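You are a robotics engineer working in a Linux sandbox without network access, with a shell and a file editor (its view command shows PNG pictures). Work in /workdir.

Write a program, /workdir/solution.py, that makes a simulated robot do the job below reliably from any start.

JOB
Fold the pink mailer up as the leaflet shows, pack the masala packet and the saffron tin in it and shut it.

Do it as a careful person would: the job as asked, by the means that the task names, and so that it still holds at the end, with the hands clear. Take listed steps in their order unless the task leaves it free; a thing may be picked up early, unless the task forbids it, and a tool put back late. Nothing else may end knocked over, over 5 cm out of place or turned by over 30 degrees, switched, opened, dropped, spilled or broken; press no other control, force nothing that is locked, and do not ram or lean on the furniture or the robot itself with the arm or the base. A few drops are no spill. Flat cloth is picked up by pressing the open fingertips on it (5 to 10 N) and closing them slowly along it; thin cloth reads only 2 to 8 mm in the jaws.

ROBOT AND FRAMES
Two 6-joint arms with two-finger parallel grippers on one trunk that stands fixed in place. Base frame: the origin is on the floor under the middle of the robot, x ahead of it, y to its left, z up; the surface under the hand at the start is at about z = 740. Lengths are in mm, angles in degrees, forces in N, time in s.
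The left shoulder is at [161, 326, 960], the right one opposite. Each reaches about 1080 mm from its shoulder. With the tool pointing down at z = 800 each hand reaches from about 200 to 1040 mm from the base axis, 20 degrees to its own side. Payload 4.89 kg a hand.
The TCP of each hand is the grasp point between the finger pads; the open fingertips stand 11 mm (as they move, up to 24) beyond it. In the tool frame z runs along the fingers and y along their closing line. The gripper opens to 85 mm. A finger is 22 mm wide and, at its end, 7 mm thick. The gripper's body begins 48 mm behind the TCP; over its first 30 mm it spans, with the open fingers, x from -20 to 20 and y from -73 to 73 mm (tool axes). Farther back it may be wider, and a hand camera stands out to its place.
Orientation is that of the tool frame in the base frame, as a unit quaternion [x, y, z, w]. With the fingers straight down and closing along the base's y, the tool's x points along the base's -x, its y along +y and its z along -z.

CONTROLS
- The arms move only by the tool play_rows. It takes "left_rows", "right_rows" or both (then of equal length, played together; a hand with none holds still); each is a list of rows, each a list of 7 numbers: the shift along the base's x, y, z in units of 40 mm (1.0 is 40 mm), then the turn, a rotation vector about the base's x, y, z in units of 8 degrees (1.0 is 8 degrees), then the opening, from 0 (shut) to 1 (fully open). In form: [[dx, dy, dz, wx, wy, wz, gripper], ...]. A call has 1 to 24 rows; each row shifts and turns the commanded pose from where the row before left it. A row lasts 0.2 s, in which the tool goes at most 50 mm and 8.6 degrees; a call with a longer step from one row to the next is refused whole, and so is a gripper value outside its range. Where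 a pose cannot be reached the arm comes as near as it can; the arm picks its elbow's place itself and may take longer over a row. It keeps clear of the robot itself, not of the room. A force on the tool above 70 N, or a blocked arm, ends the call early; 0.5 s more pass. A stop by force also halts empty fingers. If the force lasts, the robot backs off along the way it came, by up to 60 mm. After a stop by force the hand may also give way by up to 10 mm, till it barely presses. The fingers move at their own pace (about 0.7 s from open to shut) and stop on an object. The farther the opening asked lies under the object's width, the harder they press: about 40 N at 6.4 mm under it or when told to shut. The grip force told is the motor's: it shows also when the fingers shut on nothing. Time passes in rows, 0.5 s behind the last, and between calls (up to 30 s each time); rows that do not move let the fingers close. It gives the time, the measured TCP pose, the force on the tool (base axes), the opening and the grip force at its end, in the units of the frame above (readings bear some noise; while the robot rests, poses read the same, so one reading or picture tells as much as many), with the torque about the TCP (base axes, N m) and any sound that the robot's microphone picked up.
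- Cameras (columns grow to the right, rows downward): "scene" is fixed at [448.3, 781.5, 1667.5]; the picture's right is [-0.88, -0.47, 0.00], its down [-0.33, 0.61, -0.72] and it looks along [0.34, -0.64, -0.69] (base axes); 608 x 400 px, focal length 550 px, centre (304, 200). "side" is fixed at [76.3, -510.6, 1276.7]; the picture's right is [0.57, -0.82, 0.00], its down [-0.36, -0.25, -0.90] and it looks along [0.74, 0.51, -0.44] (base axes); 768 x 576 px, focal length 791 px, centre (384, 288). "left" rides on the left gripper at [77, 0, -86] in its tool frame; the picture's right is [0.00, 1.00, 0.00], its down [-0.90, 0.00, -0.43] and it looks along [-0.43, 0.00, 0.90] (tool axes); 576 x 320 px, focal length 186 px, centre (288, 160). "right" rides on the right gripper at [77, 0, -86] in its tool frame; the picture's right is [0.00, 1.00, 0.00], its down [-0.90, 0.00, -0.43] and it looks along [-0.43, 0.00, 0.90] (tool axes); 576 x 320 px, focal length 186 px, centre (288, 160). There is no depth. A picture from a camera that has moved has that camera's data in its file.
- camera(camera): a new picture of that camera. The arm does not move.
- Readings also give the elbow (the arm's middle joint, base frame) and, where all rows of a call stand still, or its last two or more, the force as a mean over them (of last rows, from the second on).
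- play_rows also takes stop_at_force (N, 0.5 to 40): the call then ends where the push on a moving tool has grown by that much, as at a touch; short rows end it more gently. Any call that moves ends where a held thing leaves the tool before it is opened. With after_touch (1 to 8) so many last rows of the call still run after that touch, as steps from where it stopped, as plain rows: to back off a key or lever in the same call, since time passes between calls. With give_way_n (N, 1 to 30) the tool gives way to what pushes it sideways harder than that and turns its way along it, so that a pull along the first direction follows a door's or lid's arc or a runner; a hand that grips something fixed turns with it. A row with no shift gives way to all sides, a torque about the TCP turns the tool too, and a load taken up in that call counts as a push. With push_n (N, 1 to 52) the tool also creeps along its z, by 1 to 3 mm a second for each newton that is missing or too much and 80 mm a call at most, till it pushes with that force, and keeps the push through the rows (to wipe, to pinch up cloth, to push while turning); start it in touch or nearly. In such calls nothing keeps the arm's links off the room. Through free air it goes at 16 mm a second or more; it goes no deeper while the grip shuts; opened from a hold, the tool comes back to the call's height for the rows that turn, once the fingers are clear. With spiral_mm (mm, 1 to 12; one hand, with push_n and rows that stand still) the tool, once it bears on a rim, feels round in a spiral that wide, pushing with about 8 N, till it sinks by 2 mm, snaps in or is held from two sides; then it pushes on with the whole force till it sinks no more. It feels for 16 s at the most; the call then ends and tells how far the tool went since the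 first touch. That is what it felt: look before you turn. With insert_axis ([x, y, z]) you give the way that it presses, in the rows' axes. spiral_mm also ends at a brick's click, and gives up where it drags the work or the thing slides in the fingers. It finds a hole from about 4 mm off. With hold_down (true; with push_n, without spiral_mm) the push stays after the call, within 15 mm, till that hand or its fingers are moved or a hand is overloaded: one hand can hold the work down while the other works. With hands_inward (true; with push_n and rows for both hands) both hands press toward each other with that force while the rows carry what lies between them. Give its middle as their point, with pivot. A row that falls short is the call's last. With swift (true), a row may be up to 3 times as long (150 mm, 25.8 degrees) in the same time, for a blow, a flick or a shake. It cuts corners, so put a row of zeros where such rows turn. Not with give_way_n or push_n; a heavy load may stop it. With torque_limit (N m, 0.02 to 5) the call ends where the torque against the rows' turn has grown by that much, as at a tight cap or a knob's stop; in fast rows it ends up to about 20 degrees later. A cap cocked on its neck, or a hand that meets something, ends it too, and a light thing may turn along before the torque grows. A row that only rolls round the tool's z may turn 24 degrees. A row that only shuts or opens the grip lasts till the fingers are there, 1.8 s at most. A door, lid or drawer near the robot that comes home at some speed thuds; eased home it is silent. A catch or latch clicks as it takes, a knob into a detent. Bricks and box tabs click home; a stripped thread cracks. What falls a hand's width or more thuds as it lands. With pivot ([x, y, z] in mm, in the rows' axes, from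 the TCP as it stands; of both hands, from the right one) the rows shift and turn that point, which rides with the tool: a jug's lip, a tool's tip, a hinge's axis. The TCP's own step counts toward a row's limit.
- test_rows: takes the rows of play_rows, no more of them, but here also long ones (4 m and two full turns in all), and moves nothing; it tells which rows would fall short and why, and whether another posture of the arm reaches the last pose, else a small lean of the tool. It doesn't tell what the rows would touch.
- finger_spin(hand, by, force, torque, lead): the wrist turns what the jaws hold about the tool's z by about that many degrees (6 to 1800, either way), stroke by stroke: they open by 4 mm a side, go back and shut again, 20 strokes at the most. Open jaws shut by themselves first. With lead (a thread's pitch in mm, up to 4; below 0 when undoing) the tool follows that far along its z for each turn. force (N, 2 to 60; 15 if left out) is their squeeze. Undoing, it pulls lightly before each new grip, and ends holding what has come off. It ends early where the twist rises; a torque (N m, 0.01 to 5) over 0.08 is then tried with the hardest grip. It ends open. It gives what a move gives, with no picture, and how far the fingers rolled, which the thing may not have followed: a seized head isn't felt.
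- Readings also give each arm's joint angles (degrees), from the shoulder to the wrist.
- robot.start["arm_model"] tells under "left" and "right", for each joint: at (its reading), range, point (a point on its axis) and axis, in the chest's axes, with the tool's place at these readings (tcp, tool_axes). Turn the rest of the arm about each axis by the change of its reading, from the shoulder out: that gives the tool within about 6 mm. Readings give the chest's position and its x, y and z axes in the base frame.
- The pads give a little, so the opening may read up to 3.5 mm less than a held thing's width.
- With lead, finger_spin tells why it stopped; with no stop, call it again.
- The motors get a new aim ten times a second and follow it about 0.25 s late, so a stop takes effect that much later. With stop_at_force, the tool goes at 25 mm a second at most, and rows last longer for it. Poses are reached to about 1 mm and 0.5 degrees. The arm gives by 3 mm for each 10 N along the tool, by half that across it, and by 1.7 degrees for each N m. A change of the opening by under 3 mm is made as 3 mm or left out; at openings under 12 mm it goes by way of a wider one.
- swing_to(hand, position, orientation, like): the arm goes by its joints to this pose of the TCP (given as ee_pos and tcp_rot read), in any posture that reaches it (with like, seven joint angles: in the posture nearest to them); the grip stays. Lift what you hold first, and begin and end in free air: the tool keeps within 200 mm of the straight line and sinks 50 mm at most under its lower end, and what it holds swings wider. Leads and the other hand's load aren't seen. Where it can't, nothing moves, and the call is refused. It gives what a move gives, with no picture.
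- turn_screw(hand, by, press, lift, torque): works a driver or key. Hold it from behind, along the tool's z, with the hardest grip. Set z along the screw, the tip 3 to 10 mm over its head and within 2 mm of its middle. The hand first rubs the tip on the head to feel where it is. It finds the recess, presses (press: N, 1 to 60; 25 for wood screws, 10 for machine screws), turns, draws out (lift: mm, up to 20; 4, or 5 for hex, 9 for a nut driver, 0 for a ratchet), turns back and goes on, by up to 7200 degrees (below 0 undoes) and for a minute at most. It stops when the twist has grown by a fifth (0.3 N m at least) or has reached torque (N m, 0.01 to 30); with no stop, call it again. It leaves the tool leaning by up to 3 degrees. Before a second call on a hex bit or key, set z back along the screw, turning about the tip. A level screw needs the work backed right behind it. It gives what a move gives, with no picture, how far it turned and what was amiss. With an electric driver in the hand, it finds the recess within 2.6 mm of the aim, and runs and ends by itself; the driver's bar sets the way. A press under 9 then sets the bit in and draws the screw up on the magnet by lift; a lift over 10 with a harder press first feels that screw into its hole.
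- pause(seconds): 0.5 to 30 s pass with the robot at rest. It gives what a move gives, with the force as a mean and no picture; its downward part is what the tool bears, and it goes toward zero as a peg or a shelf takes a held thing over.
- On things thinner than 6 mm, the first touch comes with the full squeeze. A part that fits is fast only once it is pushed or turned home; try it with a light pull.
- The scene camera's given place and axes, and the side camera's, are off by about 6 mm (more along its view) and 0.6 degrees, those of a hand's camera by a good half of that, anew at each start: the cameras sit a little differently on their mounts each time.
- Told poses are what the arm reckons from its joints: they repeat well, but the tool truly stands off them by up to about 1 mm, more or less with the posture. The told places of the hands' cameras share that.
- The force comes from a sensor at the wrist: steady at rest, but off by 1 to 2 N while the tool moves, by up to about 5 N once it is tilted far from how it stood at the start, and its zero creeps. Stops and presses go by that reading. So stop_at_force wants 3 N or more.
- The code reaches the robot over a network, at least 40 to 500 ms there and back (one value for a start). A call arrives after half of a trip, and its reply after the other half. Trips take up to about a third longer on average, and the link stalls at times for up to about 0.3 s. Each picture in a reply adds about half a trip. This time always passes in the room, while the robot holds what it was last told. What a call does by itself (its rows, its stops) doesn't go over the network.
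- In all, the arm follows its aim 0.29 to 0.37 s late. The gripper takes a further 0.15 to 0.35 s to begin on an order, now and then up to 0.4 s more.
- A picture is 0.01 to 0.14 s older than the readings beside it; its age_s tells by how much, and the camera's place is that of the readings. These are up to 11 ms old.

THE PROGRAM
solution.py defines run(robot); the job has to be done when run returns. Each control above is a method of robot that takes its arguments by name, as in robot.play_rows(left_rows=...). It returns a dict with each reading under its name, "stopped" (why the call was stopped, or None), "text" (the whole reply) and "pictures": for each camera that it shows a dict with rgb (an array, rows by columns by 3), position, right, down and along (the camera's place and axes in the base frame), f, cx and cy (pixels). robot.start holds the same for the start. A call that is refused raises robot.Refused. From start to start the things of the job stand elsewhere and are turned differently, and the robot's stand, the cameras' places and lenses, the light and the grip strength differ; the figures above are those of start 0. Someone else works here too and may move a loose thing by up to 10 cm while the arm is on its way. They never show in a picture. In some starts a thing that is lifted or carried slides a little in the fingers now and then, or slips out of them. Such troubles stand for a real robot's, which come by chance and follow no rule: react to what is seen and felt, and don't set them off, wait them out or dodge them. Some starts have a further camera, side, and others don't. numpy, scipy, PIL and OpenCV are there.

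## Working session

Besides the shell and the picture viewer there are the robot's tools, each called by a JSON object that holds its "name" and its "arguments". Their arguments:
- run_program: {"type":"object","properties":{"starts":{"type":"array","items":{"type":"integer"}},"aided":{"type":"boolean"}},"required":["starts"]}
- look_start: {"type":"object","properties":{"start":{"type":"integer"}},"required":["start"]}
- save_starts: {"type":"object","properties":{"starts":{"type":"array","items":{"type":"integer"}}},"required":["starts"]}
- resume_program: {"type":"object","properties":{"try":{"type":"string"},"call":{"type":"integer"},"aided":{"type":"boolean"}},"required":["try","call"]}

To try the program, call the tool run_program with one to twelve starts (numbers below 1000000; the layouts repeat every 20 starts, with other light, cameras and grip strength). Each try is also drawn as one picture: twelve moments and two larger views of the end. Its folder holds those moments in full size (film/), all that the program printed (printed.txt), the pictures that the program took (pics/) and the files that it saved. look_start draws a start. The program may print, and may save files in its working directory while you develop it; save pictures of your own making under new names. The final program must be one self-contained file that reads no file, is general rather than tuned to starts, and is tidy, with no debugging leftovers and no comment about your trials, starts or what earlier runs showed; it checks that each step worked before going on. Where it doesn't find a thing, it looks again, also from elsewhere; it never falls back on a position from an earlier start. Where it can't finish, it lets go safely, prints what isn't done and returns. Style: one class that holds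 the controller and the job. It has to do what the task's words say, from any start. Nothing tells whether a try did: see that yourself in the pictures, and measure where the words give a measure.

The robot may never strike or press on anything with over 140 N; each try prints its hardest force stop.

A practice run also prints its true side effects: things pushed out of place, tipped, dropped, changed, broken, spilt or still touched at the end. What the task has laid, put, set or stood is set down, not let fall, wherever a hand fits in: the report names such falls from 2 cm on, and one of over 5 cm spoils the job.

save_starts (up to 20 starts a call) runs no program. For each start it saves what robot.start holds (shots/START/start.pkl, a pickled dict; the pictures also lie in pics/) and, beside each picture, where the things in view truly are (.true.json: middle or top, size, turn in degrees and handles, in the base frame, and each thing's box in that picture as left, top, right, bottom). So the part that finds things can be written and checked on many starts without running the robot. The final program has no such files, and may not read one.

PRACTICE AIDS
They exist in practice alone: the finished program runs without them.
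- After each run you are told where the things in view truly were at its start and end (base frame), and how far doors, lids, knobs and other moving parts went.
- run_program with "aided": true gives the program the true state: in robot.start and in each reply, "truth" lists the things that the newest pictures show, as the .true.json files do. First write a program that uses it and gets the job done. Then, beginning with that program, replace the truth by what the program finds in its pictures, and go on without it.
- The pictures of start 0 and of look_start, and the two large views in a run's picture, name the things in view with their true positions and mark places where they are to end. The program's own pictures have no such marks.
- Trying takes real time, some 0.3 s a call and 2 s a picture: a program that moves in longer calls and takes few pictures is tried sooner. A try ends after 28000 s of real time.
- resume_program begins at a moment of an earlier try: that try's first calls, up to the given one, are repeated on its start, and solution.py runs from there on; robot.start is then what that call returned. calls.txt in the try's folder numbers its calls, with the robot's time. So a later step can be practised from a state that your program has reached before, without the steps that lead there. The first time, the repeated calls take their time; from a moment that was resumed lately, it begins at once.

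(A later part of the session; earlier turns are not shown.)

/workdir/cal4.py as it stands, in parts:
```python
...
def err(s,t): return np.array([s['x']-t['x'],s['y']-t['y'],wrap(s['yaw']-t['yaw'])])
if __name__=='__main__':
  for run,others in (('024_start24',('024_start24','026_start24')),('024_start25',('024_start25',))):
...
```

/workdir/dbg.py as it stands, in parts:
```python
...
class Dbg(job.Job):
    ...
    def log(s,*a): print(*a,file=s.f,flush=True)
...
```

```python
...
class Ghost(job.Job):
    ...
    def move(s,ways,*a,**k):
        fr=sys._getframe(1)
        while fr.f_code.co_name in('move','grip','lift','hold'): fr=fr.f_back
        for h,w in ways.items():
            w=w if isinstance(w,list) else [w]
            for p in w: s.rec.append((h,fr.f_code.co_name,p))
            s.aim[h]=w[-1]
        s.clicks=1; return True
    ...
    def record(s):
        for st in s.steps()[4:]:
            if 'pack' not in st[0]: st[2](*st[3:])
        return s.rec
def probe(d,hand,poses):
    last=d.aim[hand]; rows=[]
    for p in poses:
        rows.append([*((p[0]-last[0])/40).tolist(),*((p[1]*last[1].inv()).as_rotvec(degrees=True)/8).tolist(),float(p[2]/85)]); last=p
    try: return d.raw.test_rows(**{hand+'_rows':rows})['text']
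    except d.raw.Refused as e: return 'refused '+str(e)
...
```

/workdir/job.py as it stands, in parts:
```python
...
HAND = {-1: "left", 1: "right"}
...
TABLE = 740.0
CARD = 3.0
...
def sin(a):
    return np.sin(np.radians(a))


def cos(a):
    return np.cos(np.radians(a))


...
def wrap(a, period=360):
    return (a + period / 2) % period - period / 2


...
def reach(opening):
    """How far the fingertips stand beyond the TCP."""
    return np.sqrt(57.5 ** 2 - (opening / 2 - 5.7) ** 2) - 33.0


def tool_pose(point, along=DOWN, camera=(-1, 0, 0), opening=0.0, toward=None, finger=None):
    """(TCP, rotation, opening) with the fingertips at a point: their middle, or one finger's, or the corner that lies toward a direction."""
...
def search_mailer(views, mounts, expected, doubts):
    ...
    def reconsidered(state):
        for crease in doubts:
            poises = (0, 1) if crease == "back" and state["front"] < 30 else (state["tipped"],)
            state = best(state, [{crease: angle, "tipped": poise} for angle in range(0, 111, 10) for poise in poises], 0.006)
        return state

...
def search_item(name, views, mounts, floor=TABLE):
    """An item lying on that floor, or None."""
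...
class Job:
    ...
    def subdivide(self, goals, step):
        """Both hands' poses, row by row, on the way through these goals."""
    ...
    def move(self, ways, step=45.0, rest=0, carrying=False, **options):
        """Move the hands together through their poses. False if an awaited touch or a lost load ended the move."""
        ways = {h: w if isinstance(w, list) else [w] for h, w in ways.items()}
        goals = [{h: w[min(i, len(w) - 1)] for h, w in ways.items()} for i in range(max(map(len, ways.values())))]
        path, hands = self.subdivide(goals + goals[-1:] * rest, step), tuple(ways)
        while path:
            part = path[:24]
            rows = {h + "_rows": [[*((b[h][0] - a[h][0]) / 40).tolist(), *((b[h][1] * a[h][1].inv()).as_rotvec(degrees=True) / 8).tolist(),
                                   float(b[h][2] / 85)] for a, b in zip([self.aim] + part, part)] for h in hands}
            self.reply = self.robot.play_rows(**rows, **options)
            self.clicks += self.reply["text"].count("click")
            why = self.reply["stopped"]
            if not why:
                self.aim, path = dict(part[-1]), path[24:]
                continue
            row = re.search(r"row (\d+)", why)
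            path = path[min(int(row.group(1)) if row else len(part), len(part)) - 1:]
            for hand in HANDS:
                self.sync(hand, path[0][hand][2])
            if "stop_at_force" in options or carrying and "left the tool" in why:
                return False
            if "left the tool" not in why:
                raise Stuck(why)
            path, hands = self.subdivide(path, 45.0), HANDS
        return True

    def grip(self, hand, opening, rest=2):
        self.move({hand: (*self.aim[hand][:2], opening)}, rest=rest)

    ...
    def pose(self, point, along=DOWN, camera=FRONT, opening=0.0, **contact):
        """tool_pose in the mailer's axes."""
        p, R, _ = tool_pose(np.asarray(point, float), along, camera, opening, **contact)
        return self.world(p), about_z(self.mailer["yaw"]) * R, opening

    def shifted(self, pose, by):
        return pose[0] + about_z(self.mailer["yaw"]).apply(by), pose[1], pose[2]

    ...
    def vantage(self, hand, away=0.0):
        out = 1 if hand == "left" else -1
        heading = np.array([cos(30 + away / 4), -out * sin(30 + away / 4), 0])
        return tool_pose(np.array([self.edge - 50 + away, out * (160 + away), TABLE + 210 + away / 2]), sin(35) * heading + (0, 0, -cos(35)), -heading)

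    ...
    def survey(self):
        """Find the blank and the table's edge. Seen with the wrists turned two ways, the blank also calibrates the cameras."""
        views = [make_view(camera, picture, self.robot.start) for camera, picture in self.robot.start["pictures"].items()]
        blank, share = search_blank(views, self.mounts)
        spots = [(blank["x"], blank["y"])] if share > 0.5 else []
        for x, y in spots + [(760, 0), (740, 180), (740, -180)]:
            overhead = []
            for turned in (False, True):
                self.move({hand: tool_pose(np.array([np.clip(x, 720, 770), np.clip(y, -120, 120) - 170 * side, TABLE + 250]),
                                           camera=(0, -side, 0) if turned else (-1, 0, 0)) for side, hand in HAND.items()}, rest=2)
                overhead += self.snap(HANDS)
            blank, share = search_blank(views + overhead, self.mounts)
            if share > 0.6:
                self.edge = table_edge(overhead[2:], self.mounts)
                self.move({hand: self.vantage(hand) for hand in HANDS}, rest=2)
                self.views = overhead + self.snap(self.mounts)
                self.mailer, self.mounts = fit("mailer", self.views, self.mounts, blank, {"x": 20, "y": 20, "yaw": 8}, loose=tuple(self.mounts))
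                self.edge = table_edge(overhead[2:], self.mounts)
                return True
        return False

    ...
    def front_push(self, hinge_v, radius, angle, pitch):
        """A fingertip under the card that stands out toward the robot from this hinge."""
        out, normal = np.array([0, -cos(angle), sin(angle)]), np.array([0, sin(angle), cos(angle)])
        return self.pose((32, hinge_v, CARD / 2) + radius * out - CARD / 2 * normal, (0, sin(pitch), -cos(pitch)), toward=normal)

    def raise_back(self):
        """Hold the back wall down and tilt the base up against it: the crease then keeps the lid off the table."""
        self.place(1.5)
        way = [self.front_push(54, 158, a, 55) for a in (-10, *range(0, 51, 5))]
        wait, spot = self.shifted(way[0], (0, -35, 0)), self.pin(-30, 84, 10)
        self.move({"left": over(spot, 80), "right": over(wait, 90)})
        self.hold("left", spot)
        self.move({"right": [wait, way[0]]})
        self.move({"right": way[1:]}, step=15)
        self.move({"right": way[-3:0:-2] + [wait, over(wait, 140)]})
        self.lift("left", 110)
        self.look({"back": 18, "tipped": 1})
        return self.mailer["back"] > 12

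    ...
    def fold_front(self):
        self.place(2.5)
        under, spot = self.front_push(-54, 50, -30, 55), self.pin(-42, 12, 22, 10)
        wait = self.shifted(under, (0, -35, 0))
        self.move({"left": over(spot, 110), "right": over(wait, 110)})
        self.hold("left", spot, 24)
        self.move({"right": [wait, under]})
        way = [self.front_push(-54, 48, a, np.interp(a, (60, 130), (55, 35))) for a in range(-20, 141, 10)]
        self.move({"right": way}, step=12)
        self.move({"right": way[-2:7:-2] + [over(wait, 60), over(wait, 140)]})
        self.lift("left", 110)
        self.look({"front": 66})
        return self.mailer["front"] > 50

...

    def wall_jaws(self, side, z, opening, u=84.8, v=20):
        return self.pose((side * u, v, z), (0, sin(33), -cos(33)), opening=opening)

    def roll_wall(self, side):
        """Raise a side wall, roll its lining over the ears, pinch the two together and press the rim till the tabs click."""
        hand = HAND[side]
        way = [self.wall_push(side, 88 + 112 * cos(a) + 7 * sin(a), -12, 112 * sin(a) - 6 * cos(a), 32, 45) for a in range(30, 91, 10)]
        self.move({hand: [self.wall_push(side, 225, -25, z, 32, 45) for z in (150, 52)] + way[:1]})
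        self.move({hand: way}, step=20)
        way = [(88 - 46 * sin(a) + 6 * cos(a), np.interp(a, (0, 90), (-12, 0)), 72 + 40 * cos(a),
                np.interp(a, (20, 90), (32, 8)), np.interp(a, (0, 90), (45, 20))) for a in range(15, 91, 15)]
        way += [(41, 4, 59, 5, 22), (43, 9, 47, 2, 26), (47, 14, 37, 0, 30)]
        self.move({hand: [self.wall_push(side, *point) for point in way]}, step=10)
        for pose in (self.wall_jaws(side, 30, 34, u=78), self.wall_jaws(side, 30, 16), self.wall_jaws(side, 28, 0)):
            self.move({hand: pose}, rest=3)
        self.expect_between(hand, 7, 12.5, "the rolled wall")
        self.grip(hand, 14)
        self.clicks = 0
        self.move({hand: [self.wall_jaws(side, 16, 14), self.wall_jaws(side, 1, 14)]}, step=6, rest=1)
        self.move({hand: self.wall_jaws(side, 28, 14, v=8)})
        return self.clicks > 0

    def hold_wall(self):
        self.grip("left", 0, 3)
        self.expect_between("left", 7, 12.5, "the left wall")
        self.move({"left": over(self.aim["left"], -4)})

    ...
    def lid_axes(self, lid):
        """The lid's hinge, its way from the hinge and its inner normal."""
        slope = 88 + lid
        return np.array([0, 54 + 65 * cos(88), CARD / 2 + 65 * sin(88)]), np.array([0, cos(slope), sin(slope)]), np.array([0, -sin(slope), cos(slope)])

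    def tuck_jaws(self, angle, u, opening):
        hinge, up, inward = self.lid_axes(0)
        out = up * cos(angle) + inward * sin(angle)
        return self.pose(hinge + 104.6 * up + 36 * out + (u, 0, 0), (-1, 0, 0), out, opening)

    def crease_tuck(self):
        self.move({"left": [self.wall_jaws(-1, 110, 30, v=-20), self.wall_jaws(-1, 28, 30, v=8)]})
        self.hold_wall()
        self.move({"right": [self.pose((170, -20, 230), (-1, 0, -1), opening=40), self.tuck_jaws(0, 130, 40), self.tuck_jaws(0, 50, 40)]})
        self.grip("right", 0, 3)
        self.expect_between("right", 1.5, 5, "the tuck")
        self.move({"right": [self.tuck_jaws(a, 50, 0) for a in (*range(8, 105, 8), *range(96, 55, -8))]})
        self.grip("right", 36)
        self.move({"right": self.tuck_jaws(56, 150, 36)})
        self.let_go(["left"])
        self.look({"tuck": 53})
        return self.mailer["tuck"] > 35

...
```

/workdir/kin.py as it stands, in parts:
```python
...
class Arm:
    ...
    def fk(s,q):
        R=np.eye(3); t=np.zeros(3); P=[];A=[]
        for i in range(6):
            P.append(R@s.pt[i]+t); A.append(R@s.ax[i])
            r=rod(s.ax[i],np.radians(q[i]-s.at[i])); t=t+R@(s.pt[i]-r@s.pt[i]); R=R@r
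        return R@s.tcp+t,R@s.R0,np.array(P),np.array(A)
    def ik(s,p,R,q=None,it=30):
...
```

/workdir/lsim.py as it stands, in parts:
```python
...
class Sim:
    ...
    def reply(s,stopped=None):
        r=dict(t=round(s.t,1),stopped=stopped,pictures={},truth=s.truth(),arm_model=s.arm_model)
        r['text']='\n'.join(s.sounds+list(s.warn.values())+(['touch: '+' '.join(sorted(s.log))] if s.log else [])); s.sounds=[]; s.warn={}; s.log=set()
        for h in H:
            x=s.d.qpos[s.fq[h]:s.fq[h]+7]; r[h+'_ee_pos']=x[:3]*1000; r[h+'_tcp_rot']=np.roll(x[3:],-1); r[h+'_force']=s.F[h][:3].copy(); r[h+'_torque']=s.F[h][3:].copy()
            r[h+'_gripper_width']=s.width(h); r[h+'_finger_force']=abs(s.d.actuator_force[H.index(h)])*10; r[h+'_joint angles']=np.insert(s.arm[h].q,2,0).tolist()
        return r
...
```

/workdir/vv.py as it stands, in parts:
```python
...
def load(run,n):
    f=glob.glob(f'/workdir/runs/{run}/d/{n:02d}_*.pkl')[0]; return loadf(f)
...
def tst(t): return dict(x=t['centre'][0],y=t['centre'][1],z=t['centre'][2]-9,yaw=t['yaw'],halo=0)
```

```bash
cd /workdir; for s in 24 25 31 22; do echo "--$s"; grep -v -E '^  [0-9]+ t=' runs/028_start$s/log.txt | cut -c1-330; grep reach runs/028_start$s/log.txt | grep ' t=' | cut -c1-250; done
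```

```text
--24
#11 survey1 in 111.2 y -32.1 yaw -72.9 err(1.7,-1.1,0.1)
# edge 624.5 {'scene': [-0.1, 2.3, -9.2, -0.4, 0.5, -0.5], 'right': [0.6, 2.6, 6.2, -0.1, 0.8, -0.4], 'left': [-0.9, 4.5, -5.6, -0.1, 0.3, -0.2], 'side': [4.1, -1.0, 9.3, -0.1, -0.0, -0.3]}
#35 run3 mas true[-281.7  159.2    9. ] 69 tilt 0 err(0.2,0.7,0.4)
#38 run4 saf true[339.3  72.8   9. ] -56 tilt 0 err(5.0,-0.0,0.0)
probe every row is in reach
ghost 639.5 0 624.5
  right crease_tuck 5 right hand would fall short: row 1 (row 1: the arm can't take that pose from this posture; short by 3.0 mm and 2.0 degrees; another posture of the arm reaches the last pose)
--25
#11 survey1 in 236.4 y 127.1 yaw 175.5 err(-1.1,0.1,-0.5)
# edge 568.5 {'scene': [-1.6, 1.1, -0.7, 0.5, -0.0, -0.2], 'right': [-0.8, 2.0, 4.3, 0.0, -0.2, 0.0], 'left': [0.2, -1.1, -4.2, -0.2, -0.1, -0.1], 'side': [-1.5, 0.5, -1.4, 0.1, 0.1, 0.2]}
#35 run3 mas true[ 113.2 -215.7    9. ] 41 tilt 0 err(-0.0,0.9,-0.3)
#38 run4 saf true[151.  283.8   9. ] -78 tilt 0 err(-3.0,1.5,-0.0)
probe every row is in reach
ghost 583.5 0 568.5
  right raise_back 20 right hand would fall short: row 2, 3, 4, 5, 6, 19, 20 (row 2: the arm would meet the robot's body; short by 73.0 mm and 0.0 degrees; no clear posture reaches the last pose from here; it does with the tool turned by [0.0, 15.0, 0.0] degrees about the base axes)
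  right fold_front 20 right hand would fall short: row 2, 3, 4, 5, 6, 7, 8, 9, 10 (row 2: the arm would meet the robot's body; short by 70.0 mm and 0.0 degrees; another posture of the arm reaches the last pose)
  right fold_front 6 right hand would fall short: row 5 (row 5: the arm would meet the robot's body; short by 13.0 mm and 1.0 degrees; another posture of the arm reaches the last pose)
--31
#11 survey1 in 146.7 y -128.0 yaw 32.3 err(-0.8,-0.0,0.3)
# edge 671.5 {'scene': [2.2, 5.7, -0.8, -0.3, -0.5, -0.1], 'right': [-0.3, 1.9, 2.8, 0.2, 0.1, -0.2], 'left': [-2.4, -1.1, 5.9, 0.0, -0.1, -0.3], 'side': [2.7, 2.8, 4.1, -0.2, -0.4, 0.0]}
#35 run3 mas true[364.7 240.4   9. ] -76 tilt 0 err(1.4,-0.3,-0.1)
#38 run4 saf true[ -41.6 -246.9    9. ] 67 tilt 0 err(1.2,1.2,-0.0)
probe every row is in reach
ghost 686.5 0 671.5
  right crease_tuck 5 right hand would fall short: row 1 (row 1: the arm can't take that pose from this posture; short by 3.0 mm and 2.0 degrees; another posture of the arm reaches the last pose)
--22
#11 survey1 in 218.5 y -183.5 yaw -11.7 err(2.0,0.5,0.3)
# edge 569.5 {'scene': [0.2, -3.9, 8.0, 0.3, -0.1, -0.6], 'right': [-2.5, -0.9, 13.2, 0.0, -0.0, -0.0], 'left': [-2.6, 1.2, 0.3, 0.3, 0.4, -0.1], 'side': [3.2, -0.8, 3.1, -0.1, 0.0, 0.3]}
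#35 run3 mas true[-79.7 425.2   9. ] 33 tilt 0 err(0.4,-0.6,0.6)
#38 run4 saf true[  76.3 -235.9    9. ] -30 tilt 0 err(5.2,1.0,-0.0)
probe every row is in reach
ghost 584.5 0 569.5
  right raise_back 20 right hand would fall short: row 2, 3, 4, 5, 6, 19, 20 (row 2: the arm would meet the robot's body; short by 73.0 mm and 0.0 degrees; no clear posture reaches the last pose from here; it does with the tool turned by [-6.0, 11.0, -9.0] degrees about the base axes)
  right fold_front 20 right hand would fall short: row 2, 3, 4, 5, 6, 7, 8, 9 (row 2: the arm would meet the robot's body; short by 69.0 mm and 0.0 degrees; another posture of the arm reaches the last pose)
  right fold_front 6 right hand would fall short: row 5 (row 5: the arm would meet the robot's body; short by 12.0 mm and 1.0 degrees; another posture of the arm reaches the last pose)
```

```bash
cd /workdir && cat > cal5.py <<'E'
from cal4 import *
from cal2 import *
import cal2
for st in (24,25,31,22):
    run=f'028_start{st}'; a=load(run,1); b=load(run,2); V=a['views']+b['views']; z={c:np.zeros(6) for c in a['mounts']}
    items=[(n,load(run,k)) for n,k in ((PACKET,3),(TIN,4))]
    # 0,1 def250; 2,3 out250; 4..7 vantage+fixed; 8,9 in250; 10,11 in120; 12,13 def120; 14,15 out120; 16,17 out50; 18,19 def50; 20,21 in50
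    base=list(range(len(a['views']))); k=len(base)
    for name,idx in (('base',base),('+in250',base+[k,k+1]),('+in120',base+[k+2,k+3]),('+def120',base+[k+4,k+5]),('+in120 def50',base+[k+2,k+3,k+10,k+11]),('all',range(len(V)))):
        s,M=fit('mailer',[V[i] for i in idx],a['mounts'],a['mailer'],{"x":20,"y":20,"yaw":8},grains=(2,1,1),loose=tuple(z)); o=''
        for n,d in items:
            t=tst(d['th'][n]); o+=f" {n[:3]}{err(search_item(n,d['views'][-1:],M),t)[:2]}"
        print(st,f'{name:13}',err(s,a['truth']),'L',M['left'],'R',M['right'],o)
E
python3 cal5.py
```

```text
24 base          [ 1.7 -1.1  0.1] L [-0.9  4.5 -5.6 -0.1  0.3 -0.2] R [ 0.6  2.6  6.2 -0.1  0.8 -0.4]  mas[0.2 0.7] saf[ 5.1 -0. ]
24 +in250        [ 1.7 -1.3  0.2] L [-1.   3.1 -5.4 -0.3  0.3 -0.3] R [-0.8  1.3  6.6 -0.3  1.  -0.5]  mas[ 0.3 -0.5] saf[ 4.2 -1.1]
24 +in120        [ 1.5 -1.3  0.2] L [-1.8  2.4 -6.  -0.4  0.4 -0.3] R [-1.3  0.6  6.5 -0.4  1.  -0.5]  mas[ 0.8 -1.1] saf[ 3.6 -1.5]
24 +def120       [ 2.  -1.4  0.1] L [-1.5  4.3 -5.8 -0.2  0.4 -0.2] R [ 0.1  0.4  6.2 -0.4  0.8 -0.4]  mas[0.6 0.5] saf[ 3.3 -0.7]
24 +in120 def50  [ 1.7 -1.2  0.3] L [-1.6  3.4 -5.8 -0.2  0.4 -0.3] R [-0.5  0.2  5.9 -0.4  0.9 -0.5]  mas[ 0.7 -0.4] saf[ 3.4 -1. ]
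24 all           [ 1.9 -1.3  0.4] L [-1.6  3.4 -6.2 -0.2  0.5 -0.5] R [ 0.1  0.9  6.  -0.4  0.9 -0.7]  mas[ 0.4 -0.4] saf[ 3.9 -0.4]
25 base          [-1.1  0.1 -0.5] L [ 0.3 -1.1 -4.2 -0.2 -0.1 -0.1] R [-0.8  2.   4.3  0.  -0.2  0. ]  mas[-0.   0.9] saf[-3.   1.5]
25 +in250        [-1.1 -0.1 -0.5] L [ 0.  -0.6 -4.1 -0.2 -0.1 -0.1] R [-1.3  2.1  4.4  0.  -0.2  0. ]  mas[0.1 0.4] saf[-2.8  1.2]
25 +in120        [-0.9  0.1 -0.5] L [ 0.4  0.1 -4.1 -0.1 -0.1 -0.1] R [-1.3  3.   4.8  0.1 -0.2  0. ]  mas[0.7 0.2] saf[-2.1  1.5]
25 +def120       [-1.1  0.2 -0.5] L [ 0.3 -1.9 -4.3 -0.3 -0.2 -0.1] R [-0.8  2.8  4.3  0.1 -0.2 -0. ]  mas[-0.5  1.5] saf[-2.4  1.8]
25 +in120 def50  [-0.7  0.1 -0.5] L [ 0.3 -0.5 -3.9 -0.2 -0.1 -0.1] R [-1.2  3.   4.4  0.1 -0.2  0.1]  mas[0.3 0.4] saf[-2.1  1.5]
25 all           [-0.5  0.  -0.6] L [ 0.4 -0.8 -3.7 -0.2 -0.2 -0.1] R [-0.8  3.2  4.3  0.1 -0.3  0.1]  mas[-0.1  0.5] saf[-2.1  1.8]
31 base          [-0.8 -0.   0.3] L [-2.4 -1.1  5.9  0.  -0.1 -0.3] R [-0.3  1.9  2.9  0.2  0.1 -0.2]  mas[ 1.4 -0.3] saf[1.2 1.3]
31 +in250        [-0.8  0.   0.4] L [-2.5 -1.8  5.5 -0.  -0.1 -0.3] R [-1.   0.8  2.6  0.1  0.1 -0.2]  mas[ 0.8 -1. ] saf[0.2 0.7]
31 +in120        [-0.6  0.2  0.4] L [-1.  -3.8  5.8 -0.3 -0.2 -0.4] R [-1.9 -0.3  3.  -0.1  0.3 -0.1]  mas[-0.9 -1.4] saf[-0.6  0.2]
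31 +def120       [-0.5  0.1  0.3] L [-2.1 -2.   5.6 -0.1 -0.1 -0.3] R [ 0.   0.2  2.4 -0.   0.  -0.1]  mas[ 0.7 -0.7] saf[-0.2  1.4]
31 +in120 def50  [-0.6  0.2  0.4] L [-1.1 -3.5  5.6 -0.3 -0.2 -0.4] R [-1.2 -1.   2.7 -0.2  0.2 -0.2]  mas[-0.7 -1.3] saf[-1.   0.6]
31 all           [-0.2  0.4  0.5] L [-1.7 -2.3  5.6 -0.1 -0.1 -0.4] R [-0.6  0.3  3.  -0.1  0.2 -0.3]  mas[ 0.2 -0.8] saf[0.  1.1]
22 base          [2.  0.5 0.3] L [-2.6  1.2  0.3  0.3  0.4 -0.1] R [-2.5 -0.9 13.2  0.  -0.  -0. ]  mas[ 0.4 -0.6] saf[5.2 0.9]
22 +in250        [1.8 0.4 0.4] L [-2.9 -0.3 -0.1  0.2  0.4 -0.1] R [-2.9 -2.7 13.2 -0.1  0.  -0. ]  mas[-0.3  0.7] saf[3.6 0.8]
22 +in120        [1.9 0.3 0.4] L [-3.1 -1.6 -0.8 -0.   0.4 -0.1] R [-3.9 -5.  13.3 -0.5  0.1  0. ]  mas[-0.8  1.6] saf[ 1.6 -0.1]
22 +def120       [2.  0.2 0.3] L [-3.6  1.2  0.5  0.3  0.4 -0.1] R [-2.5 -3.2 13.3 -0.2 -0.  -0. ]  mas[-0.4 -0.9] saf[3.1 1. ]
22 +in120 def50  [1.5 0.8 0.4] L [-2.6  0.5  0.1  0.3  0.4 -0.1] R [-1.8 -4.5 12.8 -0.4 -0.  -0.1]  mas[0.1 0.3] saf[2.  1.7]
22 all           [1.5 0.5 0.5] L [-2.2  0.5  0.2  0.3  0.3 -0.1] R [-2.9 -2.6 13.7 -0.1  0.1 -0.1]  mas[0.4 0.3] saf[3.6 0.9]
```

```bash
cd /workdir && cat > solution.py <<'E'
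import sys; sys.path.insert(0,'/workdir')
from ghost import *
def run(robot):
    d=Dbg(robot); d.edge=568; d.move({h:d.vantage(h) for h in HANDS},rest=2)
    for y in (0,-32,-90):
      for pitch in (50,55,60):
        o=f'y {y} pitch {pitch}:'
        for psi in (0,15,25,35,45):
            hd=np.array([cos(psi),sin(psi),0])
            P=[tool_pose(np.array([x,y,705.]),hd*sin(pitch)+(0,0,-cos(pitch)),-hd) for x in range(560,329,-10)]
            t=probe(d,'right',P); m=re.search(r'row (\d+)',t)
            o+=f"  psi{psi}: {560-10*(int(m.group(1))-2) if m else 330}{'' if not m or 'body' in t else '*'}"
        d.log(o)
    d.log(t)
E
```

```text
(no output)
```

{"name": "run_program", "arguments": {"starts": [25], "aided": true}}

```text
start 25: the program ran to its end; ended at 7 s after 46 calls; force stops 0; side effects: none; picture: runs/029_start25/film.png
truly, at the start (base frame, mm): pink mailer middle [806.0, 127.0, 741.0], turned 176.0 degrees; masala packet middle [646.0, 343.0, 749.0], turned 122.0 degrees; pink mailer inside top [806.0, 123.0, 743.0], turned 176.0 degrees; saffron tin middle [632.0, -144.0, 749.0], turned 7.0 degrees; pink mailer right front ear middle [704.0, 220.0, 741.0], turned to -0.0 degrees (shut 90.0, open 0.0); pink mailer right inner wall middle [614.0, 141.0, 741.0], turned to 0.0 degrees (shut 90.0, open 0.0); pink mailer right wall top middle [650.0, 139.0, 741.0], turned to 0.0 degrees (shut 90.0, open 0.0); pink mailer tuck flap middle [787.0, -125.0, 741.0], turned to -0.0 degrees (shut 90.0, open 0.0); pink mailer right lid wing middle [692.0, -37.0, 741.0], turned to 0.0 degrees (shut 90.0, open 0.0); pink mailer right outer wall middle [685.0, 136.0, 741.0], turned to -0.0 degrees (shut 90.0, open 0.0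); pink mailer lid middle [793.0, -44.0, 741.0], turned to -0.0 degrees (shut 90.0, open 0.0); pink mailer right back ear middle [691.0, 50.0, 741.0], turned to 0.0 degrees (shut 90.0, open 0.0); pink mailer front wall middle [813.0, 213.0, 741.0], turned to 0.0 degrees (shut 90.0, open 0.0); pink mailer back wall middle [800.0, 40.0, 741.0], turned to -0.0 degrees (shut 90.0, open 0.0); pink mailer left lid wing middle [894.0, -52.0, 741.0], turned to 0.0 degrees (shut 90.0, open 0.0)
truly, at the end (base frame, mm): pink mailer middle [806.0, 127.0, 741.0], turned 176.0 degrees; masala packet middle [646.0, 343.0, 749.0], turned 122.0 degrees; pink mailer inside top [806.0, 123.0, 743.0], turned 176.0 degrees; saffron tin middle [632.0, -144.0, 749.0], turned 7.0 degrees; pink mailer right inner wall middle [614.0, 141.0, 741.0], turned to 0.0 degrees (shut 90.0, open 0.0); pink mailer right wall top middle [650.0, 139.0, 741.0], turned to 0.0 degrees (shut 90.0, open 0.0); pink mailer right outer wall middle [685.0, 136.0, 741.0], turned to -0.0 degrees (shut 90.0, open 0.0); pink mailer right front ear middle [704.0, 220.0, 741.0], turned to -0.0 degrees (shut 90.0, open 0.0); pink mailer right back ear middle [691.0, 50.0, 741.0], turned to 0.0 degrees (shut 90.0, open 0.0); pink mailer right lid wing middle [692.0, -37.0, 741.0], turned to 0.0 degrees (shut 90.0, open 0.0); pink mailer tuck flap middle [787.0, -125.0, 741.0], turned to -0.0 degrees (shut 90.0, open 0.0); pink mailer front wall middle [813.0, 213.0, 741.0], turned to 0.0 degrees (shut 90.0, open 0.0); pink mailer lid middle [793.0, -44.0, 741.0], turned to -0.0 degrees (shut 90.0, open 0.0); pink mailer back wall middle [800.0, 40.0, 741.0], turned to -0.0 degrees (shut 90.0, open 0.0)
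truly, parts that move: pink mailer right front ear turns from 90 (shut) to 0 (open) degrees: -0 at the start, -0 to -0 on the way, -0 at the end; pink mailer right inner wall turns from 90 (shut) to 0 (open) degrees: 0 at the start, 0 to 0 on the way, 0 at the end; pink mailer right wall top turns from 90 (shut) to 0 (open) degrees: 0 at the start, 0 to 0 on the way, 0 at the end; pink mailer tuck flap turns from 90 (shut) to 0 (open) degrees: -0 at the start, -0 to -0 on the way, -0 at the end; pink mailer right lid wing turns from 90 (shut) to 0 (open) degrees: 0 at the start, 0 to 0 on the way, 0 at the end; pink mailer right outer wall turns from 90 (shut) to 0 (open) degrees: -0 at the start, -0 to -0 on the way, -0 at the end; pink mailer lid turns from 90 (shut) to 0 (open) degrees: -0 at the start, -0 to -0 on the way, -0 at the end; pink mailer right back ear turns from 90 (shut) to 0 (open) degrees: 0 at the start, 0 to 0 on the way, 0 at the end
```

```bash
cd /workdir && cut -c1-250 runs/029_start25/log.txt
```

```text
  1 t=2 run L(518,160,950) F(1,1,1) w0.0 R(518,-160,950) F(-0,3,1) w0.0
y 0 pitch 50:  psi0: 480  psi15: 470  psi25: 460  psi35: 440  psi45: 420
y 0 pitch 55:  psi0: 490  psi15: 480  psi25: 460  psi35: 450  psi45: 430
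y 0 pitch 60:  psi0: 490  psi15: 480  psi25: 460  psi35: 440  psi45: 420
y -32 pitch 50:  psi0: 480  psi15: 470  psi25: 460  psi35: 450  psi45: 430
y -32 pitch 55:  psi0: 490  psi15: 480  psi25: 470  psi35: 450  psi45: 430
y -32 pitch 60:  psi0: 490  psi15: 480  psi25: 460  psi35: 450  psi45: 430
y -90 pitch 50:  psi0: 480  psi15: 480  psi25: 470  psi35: 450  psi45: 440
y -90 pitch 55:  psi0: 490  psi15: 480  psi25: 470  psi35: 460  psi45: 440
y -90 pitch 60:  psi0: 490  psi15: 480  psi25: 470  psi35: 460  psi45: 440
right hand would fall short: row 14, 15, 16, 17, 18, 19, 20, 21, 22, 23, 24 (row 14: the arm would meet the robot's body; short by 12.0 mm and 0.0 degrees; no clear posture reaches the last pose from here; it does with the tool turned by [-11.0, 4.0,
```

```bash
cd /workdir && cat kin.py | head -60; python3 - <<'E'
import pickle
s=pickle.load(open('/workdir/shots/4/start.pkl','rb')); m=s['arm_model']['right']; print(m['range'],m['at'])
E
```

```text
import numpy as np, pickle
from scipy.spatial.transform import Rotation as Rot
def rod(a,t):
    K=np.array([[0,-a[2],a[1]],[a[2],0,-a[0]],[-a[1],a[0],0]]); return np.eye(3)+np.sin(t)*K+(1-np.cos(t))*K@K
class Arm:
    def __init__(s,m):
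        k=[0,1,3,4,5,6]; o=np.array([0,0,960.])
        s.at=np.array(m['at'])[k]; s.rng=np.array(m['range'])[k]; s.pt=np.array(m['point'])[k]+o
        s.ax=np.array(m['axis'])[k]; s.ax/=np.linalg.norm(s.ax,axis=1)[:,None]
        s.tcp=np.array(m['tcp'])+o; s.R0=Rot.from_matrix(np.array(m['tool_axes']).T).as_matrix(); s.q=s.at.copy()
    def fk(s,q):
        R=np.eye(3); t=np.zeros(3); P=[];A=[]
        for i in range(6):
            P.append(R@s.pt[i]+t); A.append(R@s.ax[i])
            r=rod(s.ax[i],np.radians(q[i]-s.at[i])); t=t+R@(s.pt[i]-r@s.pt[i]); R=R@r
        return R@s.tcp+t,R@s.R0,np.array(P),np.array(A)
    def ik(s,p,R,q=None,it=30):
        q=(s.q if q is None else q).copy()
        for _ in range(it):
            t,Rt,P,A=s.fk(q); e=np.r_[p-t,200*Rot.from_matrix(R@Rt.T).as_rotvec()]
            if np.linalg.norm(e)<0.05: break
            J=np.vstack([np.cross(A,t-P).T,200*A.T])
            dq=np.degrees(np.linalg.solve(J.T@J+25*np.eye(6),J.T@e)); dq*=min(1,15/np.abs(dq).max())
            q=np.clip(q+dq,s.rng[:,0],s.rng[:,1])
        return q,np.linalg.norm(e)
    def caps(s,q=None):
        t,R,P,A=s.fk(s.q if q is None else q); z=R[:,2]
        w=t-242*z; d=P[4]-P[3]; d/=np.linalg.norm(d); e=w-P[4]; e/=np.linalg.norm(e)
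        return [('upper',P[1],P[2]+(P[1]-s.pt[0]*[1,1,0]-[0,0,960])*0.95,55),('fore',P[2],P[3],42),('w1',P[3]-10*d,P[3]+120*d,42),('w2',P[4]-10*e,w,42),('w3',w-20*z,w+100*z,40)]
[[-170.0, 170.0], [-95.0, 112.0], [0.0, 0.0], [2.0, 164.0], [-66.0, 273.0], [-170.0, 170.0], [-175.0, 175.0]] [-3.28, 19.75, 0.0, 80.96, 100.72, 89.96, -3.28]
```

```bash
cd /workdir && cat > kchk.py <<'E'
from ghost import *
from kin import Arm
class R:
    start=pickle.load(open('/workdir/shots/4/start.pkl','rb'))
def kcheck(edge,y=0):
    g=Ghost(R,edge+18,y,edge); aim=dict(g.aim); g.move({h:g.vantage(h) for h in HANDS}); rec=g.record(); A={h:Arm(R.start['arm_model'][h]) for h in HANDS}; g.aim=aim; res={}
    for h,n,p in rec:
        for st in g.subdivide([{h:p}],45.):
            q,e=A[h].ik(st[h][0],st[h][1].as_matrix()); A[h].q=q; m=np.minimum(q-A[h].rng[:,0],A[h].rng[:,1]-q); sing=abs(wrap(q[4],180))
            r=res.setdefault((h,n),[999,0,999,0,999]); 
            if m.min()<r[0]: r[0],r[1]=m.min(),m.argmin()+1
            r[2]=min(r[2],sing); r[3]=max(r[3],e); r[4]=min(r[4],A[h].fk(q)[2][3][0])
        g.aim[h]=p
    for k,r in res.items():
        if r[0]<12 or r[2]<25 or r[3]>.5 or r[4]<190: print(edge,y,k,f'limit {r[0]:.0f} (j{r[1]}) sing {r[2]:.0f} err {r[3]:.1f} w1x {r[4]:.0f}')
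if __name__=='__main__':
    for e in (568,624,672): kcheck(e)
E
python3 kchk.py
```

```text
568 0 ('right', 'look') limit 18 (j3) sing 14 err 0.0 w1x 282
568 0 ('right', 'crease_tuck') limit 31 (j3) sing 3 err 0.0 w1x 342
624 0 ('right', 'look') limit 25 (j3) sing 13 err 0.0 w1x 327
624 0 ('right', 'crease_tuck') limit 39 (j3) sing 2 err 0.0 w1x 396
672 0 ('right', 'look') limit 31 (j3) sing 13 err 0.0 w1x 367
672 0 ('right', 'crease_tuck') limit 46 (j3) sing 2 err 0.0 w1x 442
```

```bash
cd /workdir && python3 - <<'E'
s=open('job.py').read()
def rep(a,b,n=1):
    global s
    assert s.count(a)>=1,a
    s=s.replace(a,b)
rep('''    def tuck_jaws(self, angle, u, opening):
        hinge, up, inward = self.lid_axes(0)
        out = up * cos(angle) + inward * sin(angle)
        return self.pose(hinge + 104.6 * up + 36 * out + (u, 0, 0), (-1, 0, 0), out, opening)
''','''    def tuck_jaws(self, angle, back=0.0, opening=0.0):
        hinge, up, inward = self.lid_axes(0)
        out = up * cos(angle) + inward * sin(angle)
        along = -(out * sin(35) + (cos(35), 0, 0))
        return self.pose(hinge + 104.6 * up + 31 * out + (44, 0, 0) - back * along, along, out, opening)
''')
rep('''self.move({"right": [self.pose((170, -20, 230), (-1, 0, -1), opening=40), self.tuck_jaws(0, 130, 40), self.tuck_jaws(0, 50, 40)]})''',
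    '''self.move({"right": [self.pose((170, -40, 230), (-1, 1, -2), opening=40), self.tuck_jaws(0, 80, 40), self.tuck_jaws(0, 0, 40)]})''')
rep('''[self.tuck_jaws(a, 50, 0) for a in''','''[self.tuck_jaws(a) for a in''')
rep('''self.tuck_jaws(56, 150, 36)''','''self.tuck_jaws(56, 90, 36)''')
rep('''        """A fingertip under the card that stands out toward the robot from this hinge."""
        out, normal = np.array([0, -cos(angle), sin(angle)]), np.array([0, sin(angle), cos(angle)])
        return self.pose((32, hinge_v, CARD / 2) + radius * out - CARD / 2 * normal, (0, sin(pitch), -cos(pitch)), toward=normal)
''','''        """A fingertip under the card that stands out toward the robot from this hinge. It comes in slantwise, clear of the trunk."""
        out, normal = np.array([0, -cos(angle), sin(angle)]), np.array([0, sin(angle), cos(angle)])
        along = np.array([-sin(pitch) * sin(45), sin(pitch) * cos(45), -cos(pitch)])
        return self.pose((24, hinge_v, CARD / 2) + radius * out - CARD / 2 * normal, along, along * (-1, -1, 0), toward=normal)
''')
rep('self.front_push(54, 158, a, 55)','self.front_push(54, 158, a, 60)')
rep('self.shifted(way[0], (0, -35, 0))','self.shifted(way[0], (0, -30, 0))')
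rep('self.front_push(-54, 50, -30, 55)','self.front_push(-54, 50, -30, 60)')
rep('self.shifted(under, (0, -35, 0))','self.shifted(under, (0, -32, 0))')
rep('np.interp(a, (60, 130), (55, 35))','np.interp(a, (60, 130), (60, 45))')
rep('''        self.grip(hand, 14)
        self.clicks = 0
        self.move({hand: [self.wall_jaws(side, 16, 14), self.wall_jaws(side, 1, 14)]}, step=6, rest=1)
        self.move({hand: self.wall_jaws(side, 28, 14, v=8)})
        return self.clicks > 0
''','''        self.grip(hand, 14)
        self.clicks = 0
        self.move({hand: [self.wall_jaws(side, 16, 14), self.wall_jaws(side, 3, 14)]}, step=6, rest=1)
        for _ in range(3):
            if self.clicks < 2:
                self.grip(hand, 0, 4)
                self.grip(hand, 14, 4)
        self.move({hand: self.wall_jaws(side, 28, 14, v=8)})
        return self.clicks > 0
''')
rep('u=84.8, v=20','u=85, v=22')
rep('''            why = self.reply["stopped"]
''','''            why = self.reply["stopped"] or "".join(re.findall(r".*out of reach.*", self.reply["text"]))
''')
rep('''if "stop_at_force" in options or carrying''','''if "was asked" in why or carrying''')
rep('''            for turned in (False, True):
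                self.move({hand: tool_pose(np.array([np.clip(x, 720, 770), np.clip(y, -120, 120) - 170 * side, TABLE + 250]),
                                           camera=(0, -side, 0) if turned else (-1, 0, 0)) for side, hand in HAND.items()}, rest=2)
''','''            for outward, height in ((1, 250), (0, 250), (-1, 120)):
                self.move({hand: tool_pose(np.array([np.clip(x, 720, 770), np.clip(y, -120, 120) - 160 * side, TABLE + height]),
                                           camera=(abs(outward) - 1, -side * outward, 0)) for side, hand in HAND.items()}, rest=2)
''')
rep('overhead[2:]','overhead[:2]')
rep('Seen with the wrists turned two ways','Seen with the wrists turned three ways')
rep('for angle in range(0, 111, 10) for poise','for angle in range(0, 91, 10) for poise')
open('job.py','w').write(s)
E
python3 kchk.py; cat t4.py; python3 t4.py 4 "fold the right" 2>&1 | tail; grep -E "raise_back|fold_front|fold_back" dry/log4.txt | cut -c1-200
```

```text
568 0 ('right', 'raise_back') limit 12 (j4) sing 66 err 0.0 w1x 284
568 0 ('right', 'crease_tuck') limit 8 (j4) sing 30 err 0.0 w1x 338
import sys,os; sys.path.insert(0,'/workdir'); os.chdir('/workdir/dry')
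from dbg import *
import lsim,util,dbg
st=int(sys.argv[1]); th=util.truth(st); edge={11:662}.get(st,568 if st in(1,2,5,6,8,9,12,13,18) else 617)
m=th['pink mailer']; P,T=th[PACKET],th[TIN]
s=lsim.Sim(c=m['centre'][:2],yaw=m['yaw'],edge=edge,items=[(*P['centre'][:2],P['yaw']),(*T['centre'][:2],0)])
def item(name,*a):
    t=[t for t in s.truth() if t['name']==name][0]; return dict(x=t['centre'][0],y=t['centre'][1],z=t['centre'][2]-9.5,yaw=t['yaw'])
job.search_item=item; job.plan_view=lambda th,v,m,h,xs,ys:np.ones((2,len(xs),len(ys)))
class D(Dbg):
    def survey(d): d.edge=edge; d.look(); return True
    def snap(d,c): s.snap(d.label); return []
    def look(d,expected=None,hands=HANDS):
        d.move({h:d.vantage(h) for h in hands},rest=2); d.eat(s.reply()); d.mailer=d.tstate(); d.report('look'); s.snap(d.label)
    def attempt(d,what,*a):
        if len(sys.argv)>2 and what.startswith(sys.argv[2]): raise Unfinished('test end')
        super().attempt(what,*a)
d=D(s); d.f=open(f'log{st}.txt','w'); d.run(); s.sheet(cols=6,W=260,span=800,views=((170,50),))
clear the packet out of the way: touch
Stopped at 'fold the right ears': test end. Not done: fold the right ears, fold the left ears, raise the left wall, raise the right wall, roll the side walls in, pack the tin, pack the packet, fold the tuck, tuck the lid in, press the lid shut.
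  23 t=36 raise_back L(-23,84,84) F(-0,0,0) w0.0 R(33,-130,53) F(0,-0,0) w0.0
  24 t=37 raise_back L(-23,84,29) F(-0,-0,0) w0.0
  25 t=38 raise_back L(-23,84,4) F(-0,0,20) w0.0 | touch: L:Ppad>BW
  26 t=39 raise_back L(-24,87,4) F(-4,8,20) w0.0 R(37,-105,-36) F(7,-10,-0) w0.0 | touch: L:Ppad>BW R:Ncoup>FW
  27 t=42 raise_back L(-24,86,4) F(-3,6,20) w0.0 R(22,-58,112) F(-0,-1,-0) w0.0 | touch: L:Ppad>BW R:Ncoup>FW R:Nfol>FW ~ FR=4 BA=47
  28 t=44 raise_back L(-24,86,4) F(-3,4,20) w0.0 R(33,-130,103) F(-0,0,-0) w0.0 | touch: L:Ppad>BW R:Nfol>FW ~ BA=18
  29 t=45 raise_back L(-22,84,103) F(0,0,-0) w0.0 | touch: L:Ppad>BW ~ BA=18
  31 t=51 fold_back L(-25,8,110) F(0,-0,0) w0.0 R(150,255,170) F(0,0,0) w0.0 ~ BA=18
  32 t=52 fold_back L(-25,3,58) F(-0,-0,0) w0.0 ~ BA=18
  33 t=54 fold_back L(-25,4,13) F(-0,-0,20) w0.0 | touch: L:Nlink>base L:Npad>base L:Plink>base L:Ppad>base ~ BA=18
  34 t=56 fold_back L(-25,4,13) F(0,-0,20) w0.0 R(48,255,20) F(0,-0,0) w0.0 | touch: L:Npad>base L:Ppad>base ~ BA=18
  35 t=61 fold_back L(-25,3,13) F(-0,-0,20) w0.0 R(48,-68,163) F(0,0,1) w0.0 | touch: L:Npad>base L:Ppad>base R:Nfol>TF ~ BA=126 LI=6
  36 t=62 fold_back L(-25,3,13) F(-0,-0,20) w0.0 R(48,-94,140) F(-0,0,2) w0.0 | touch: L:Npad>base L:Ppad>base R:Nfol>TF R:Npad>TF ~ BA=132 LI=12 TU=2
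  37 t=64 fold_back L(-25,3,13) F(-0,-1,20) w0.0 R(190,164,171) F(-0,0,-0) w0.0 | touch: L:Npad>base L:Ppad>base R:Nfol>TF R:Npad>TF ~ BA=64
  38 t=66 fold_back L(-25,-17,93) F(0,0,-0) w0.0 | touch: L:Npad>base L:Ppad>base L:cam>FW ~ BA=62
  45 t=78 fold_front L(-36,23,117) F(-0,-0,0) w0.0 R(33,-127,76) F(0,-0,0) w0.0 ~ BA=62
  46 t=79 fold_front L(-36,23,32) F(-0,-0,0) w0.0 ~ BA=62
  47 t=81 fold_front L(-36,23,7) F(-1,0,23) w0.0 | touch: L:Ppad>base ~ BA=62
  48 t=82 fold_front L(-38,26,7) F(-5,8,24) w0.0 R(37,-99,-34) F(7,-8,-1) w0.0 | touch: L:Ppad>base R:Ncoup>FW R:Nfol>FW ~ FR=2 BA=62
  49 t=86 fold_front L(-38,25,7) F(-4,6,23) w0.0 R(14,-20,42) F(1,-4,2) w0.0 | touch: L:Ppad>base R:Ncoup>FW R:Nfol>FW R:Npad>FW ~ FR=128 BA=62
  50 t=88 fold_front L(-37,25,7) F(-4,5,23) w0.0 R(33,-127,106) F(-0,0,-0) w0.0 | touch: L:Ppad>base R:Npad>FW ~ FR=66 BA=62
  51 t=89 fold_front L(-34,23,104) F(0,0,-0) w0.0 | touch: L:Ppad>base ~ FR=66 BA=62
```

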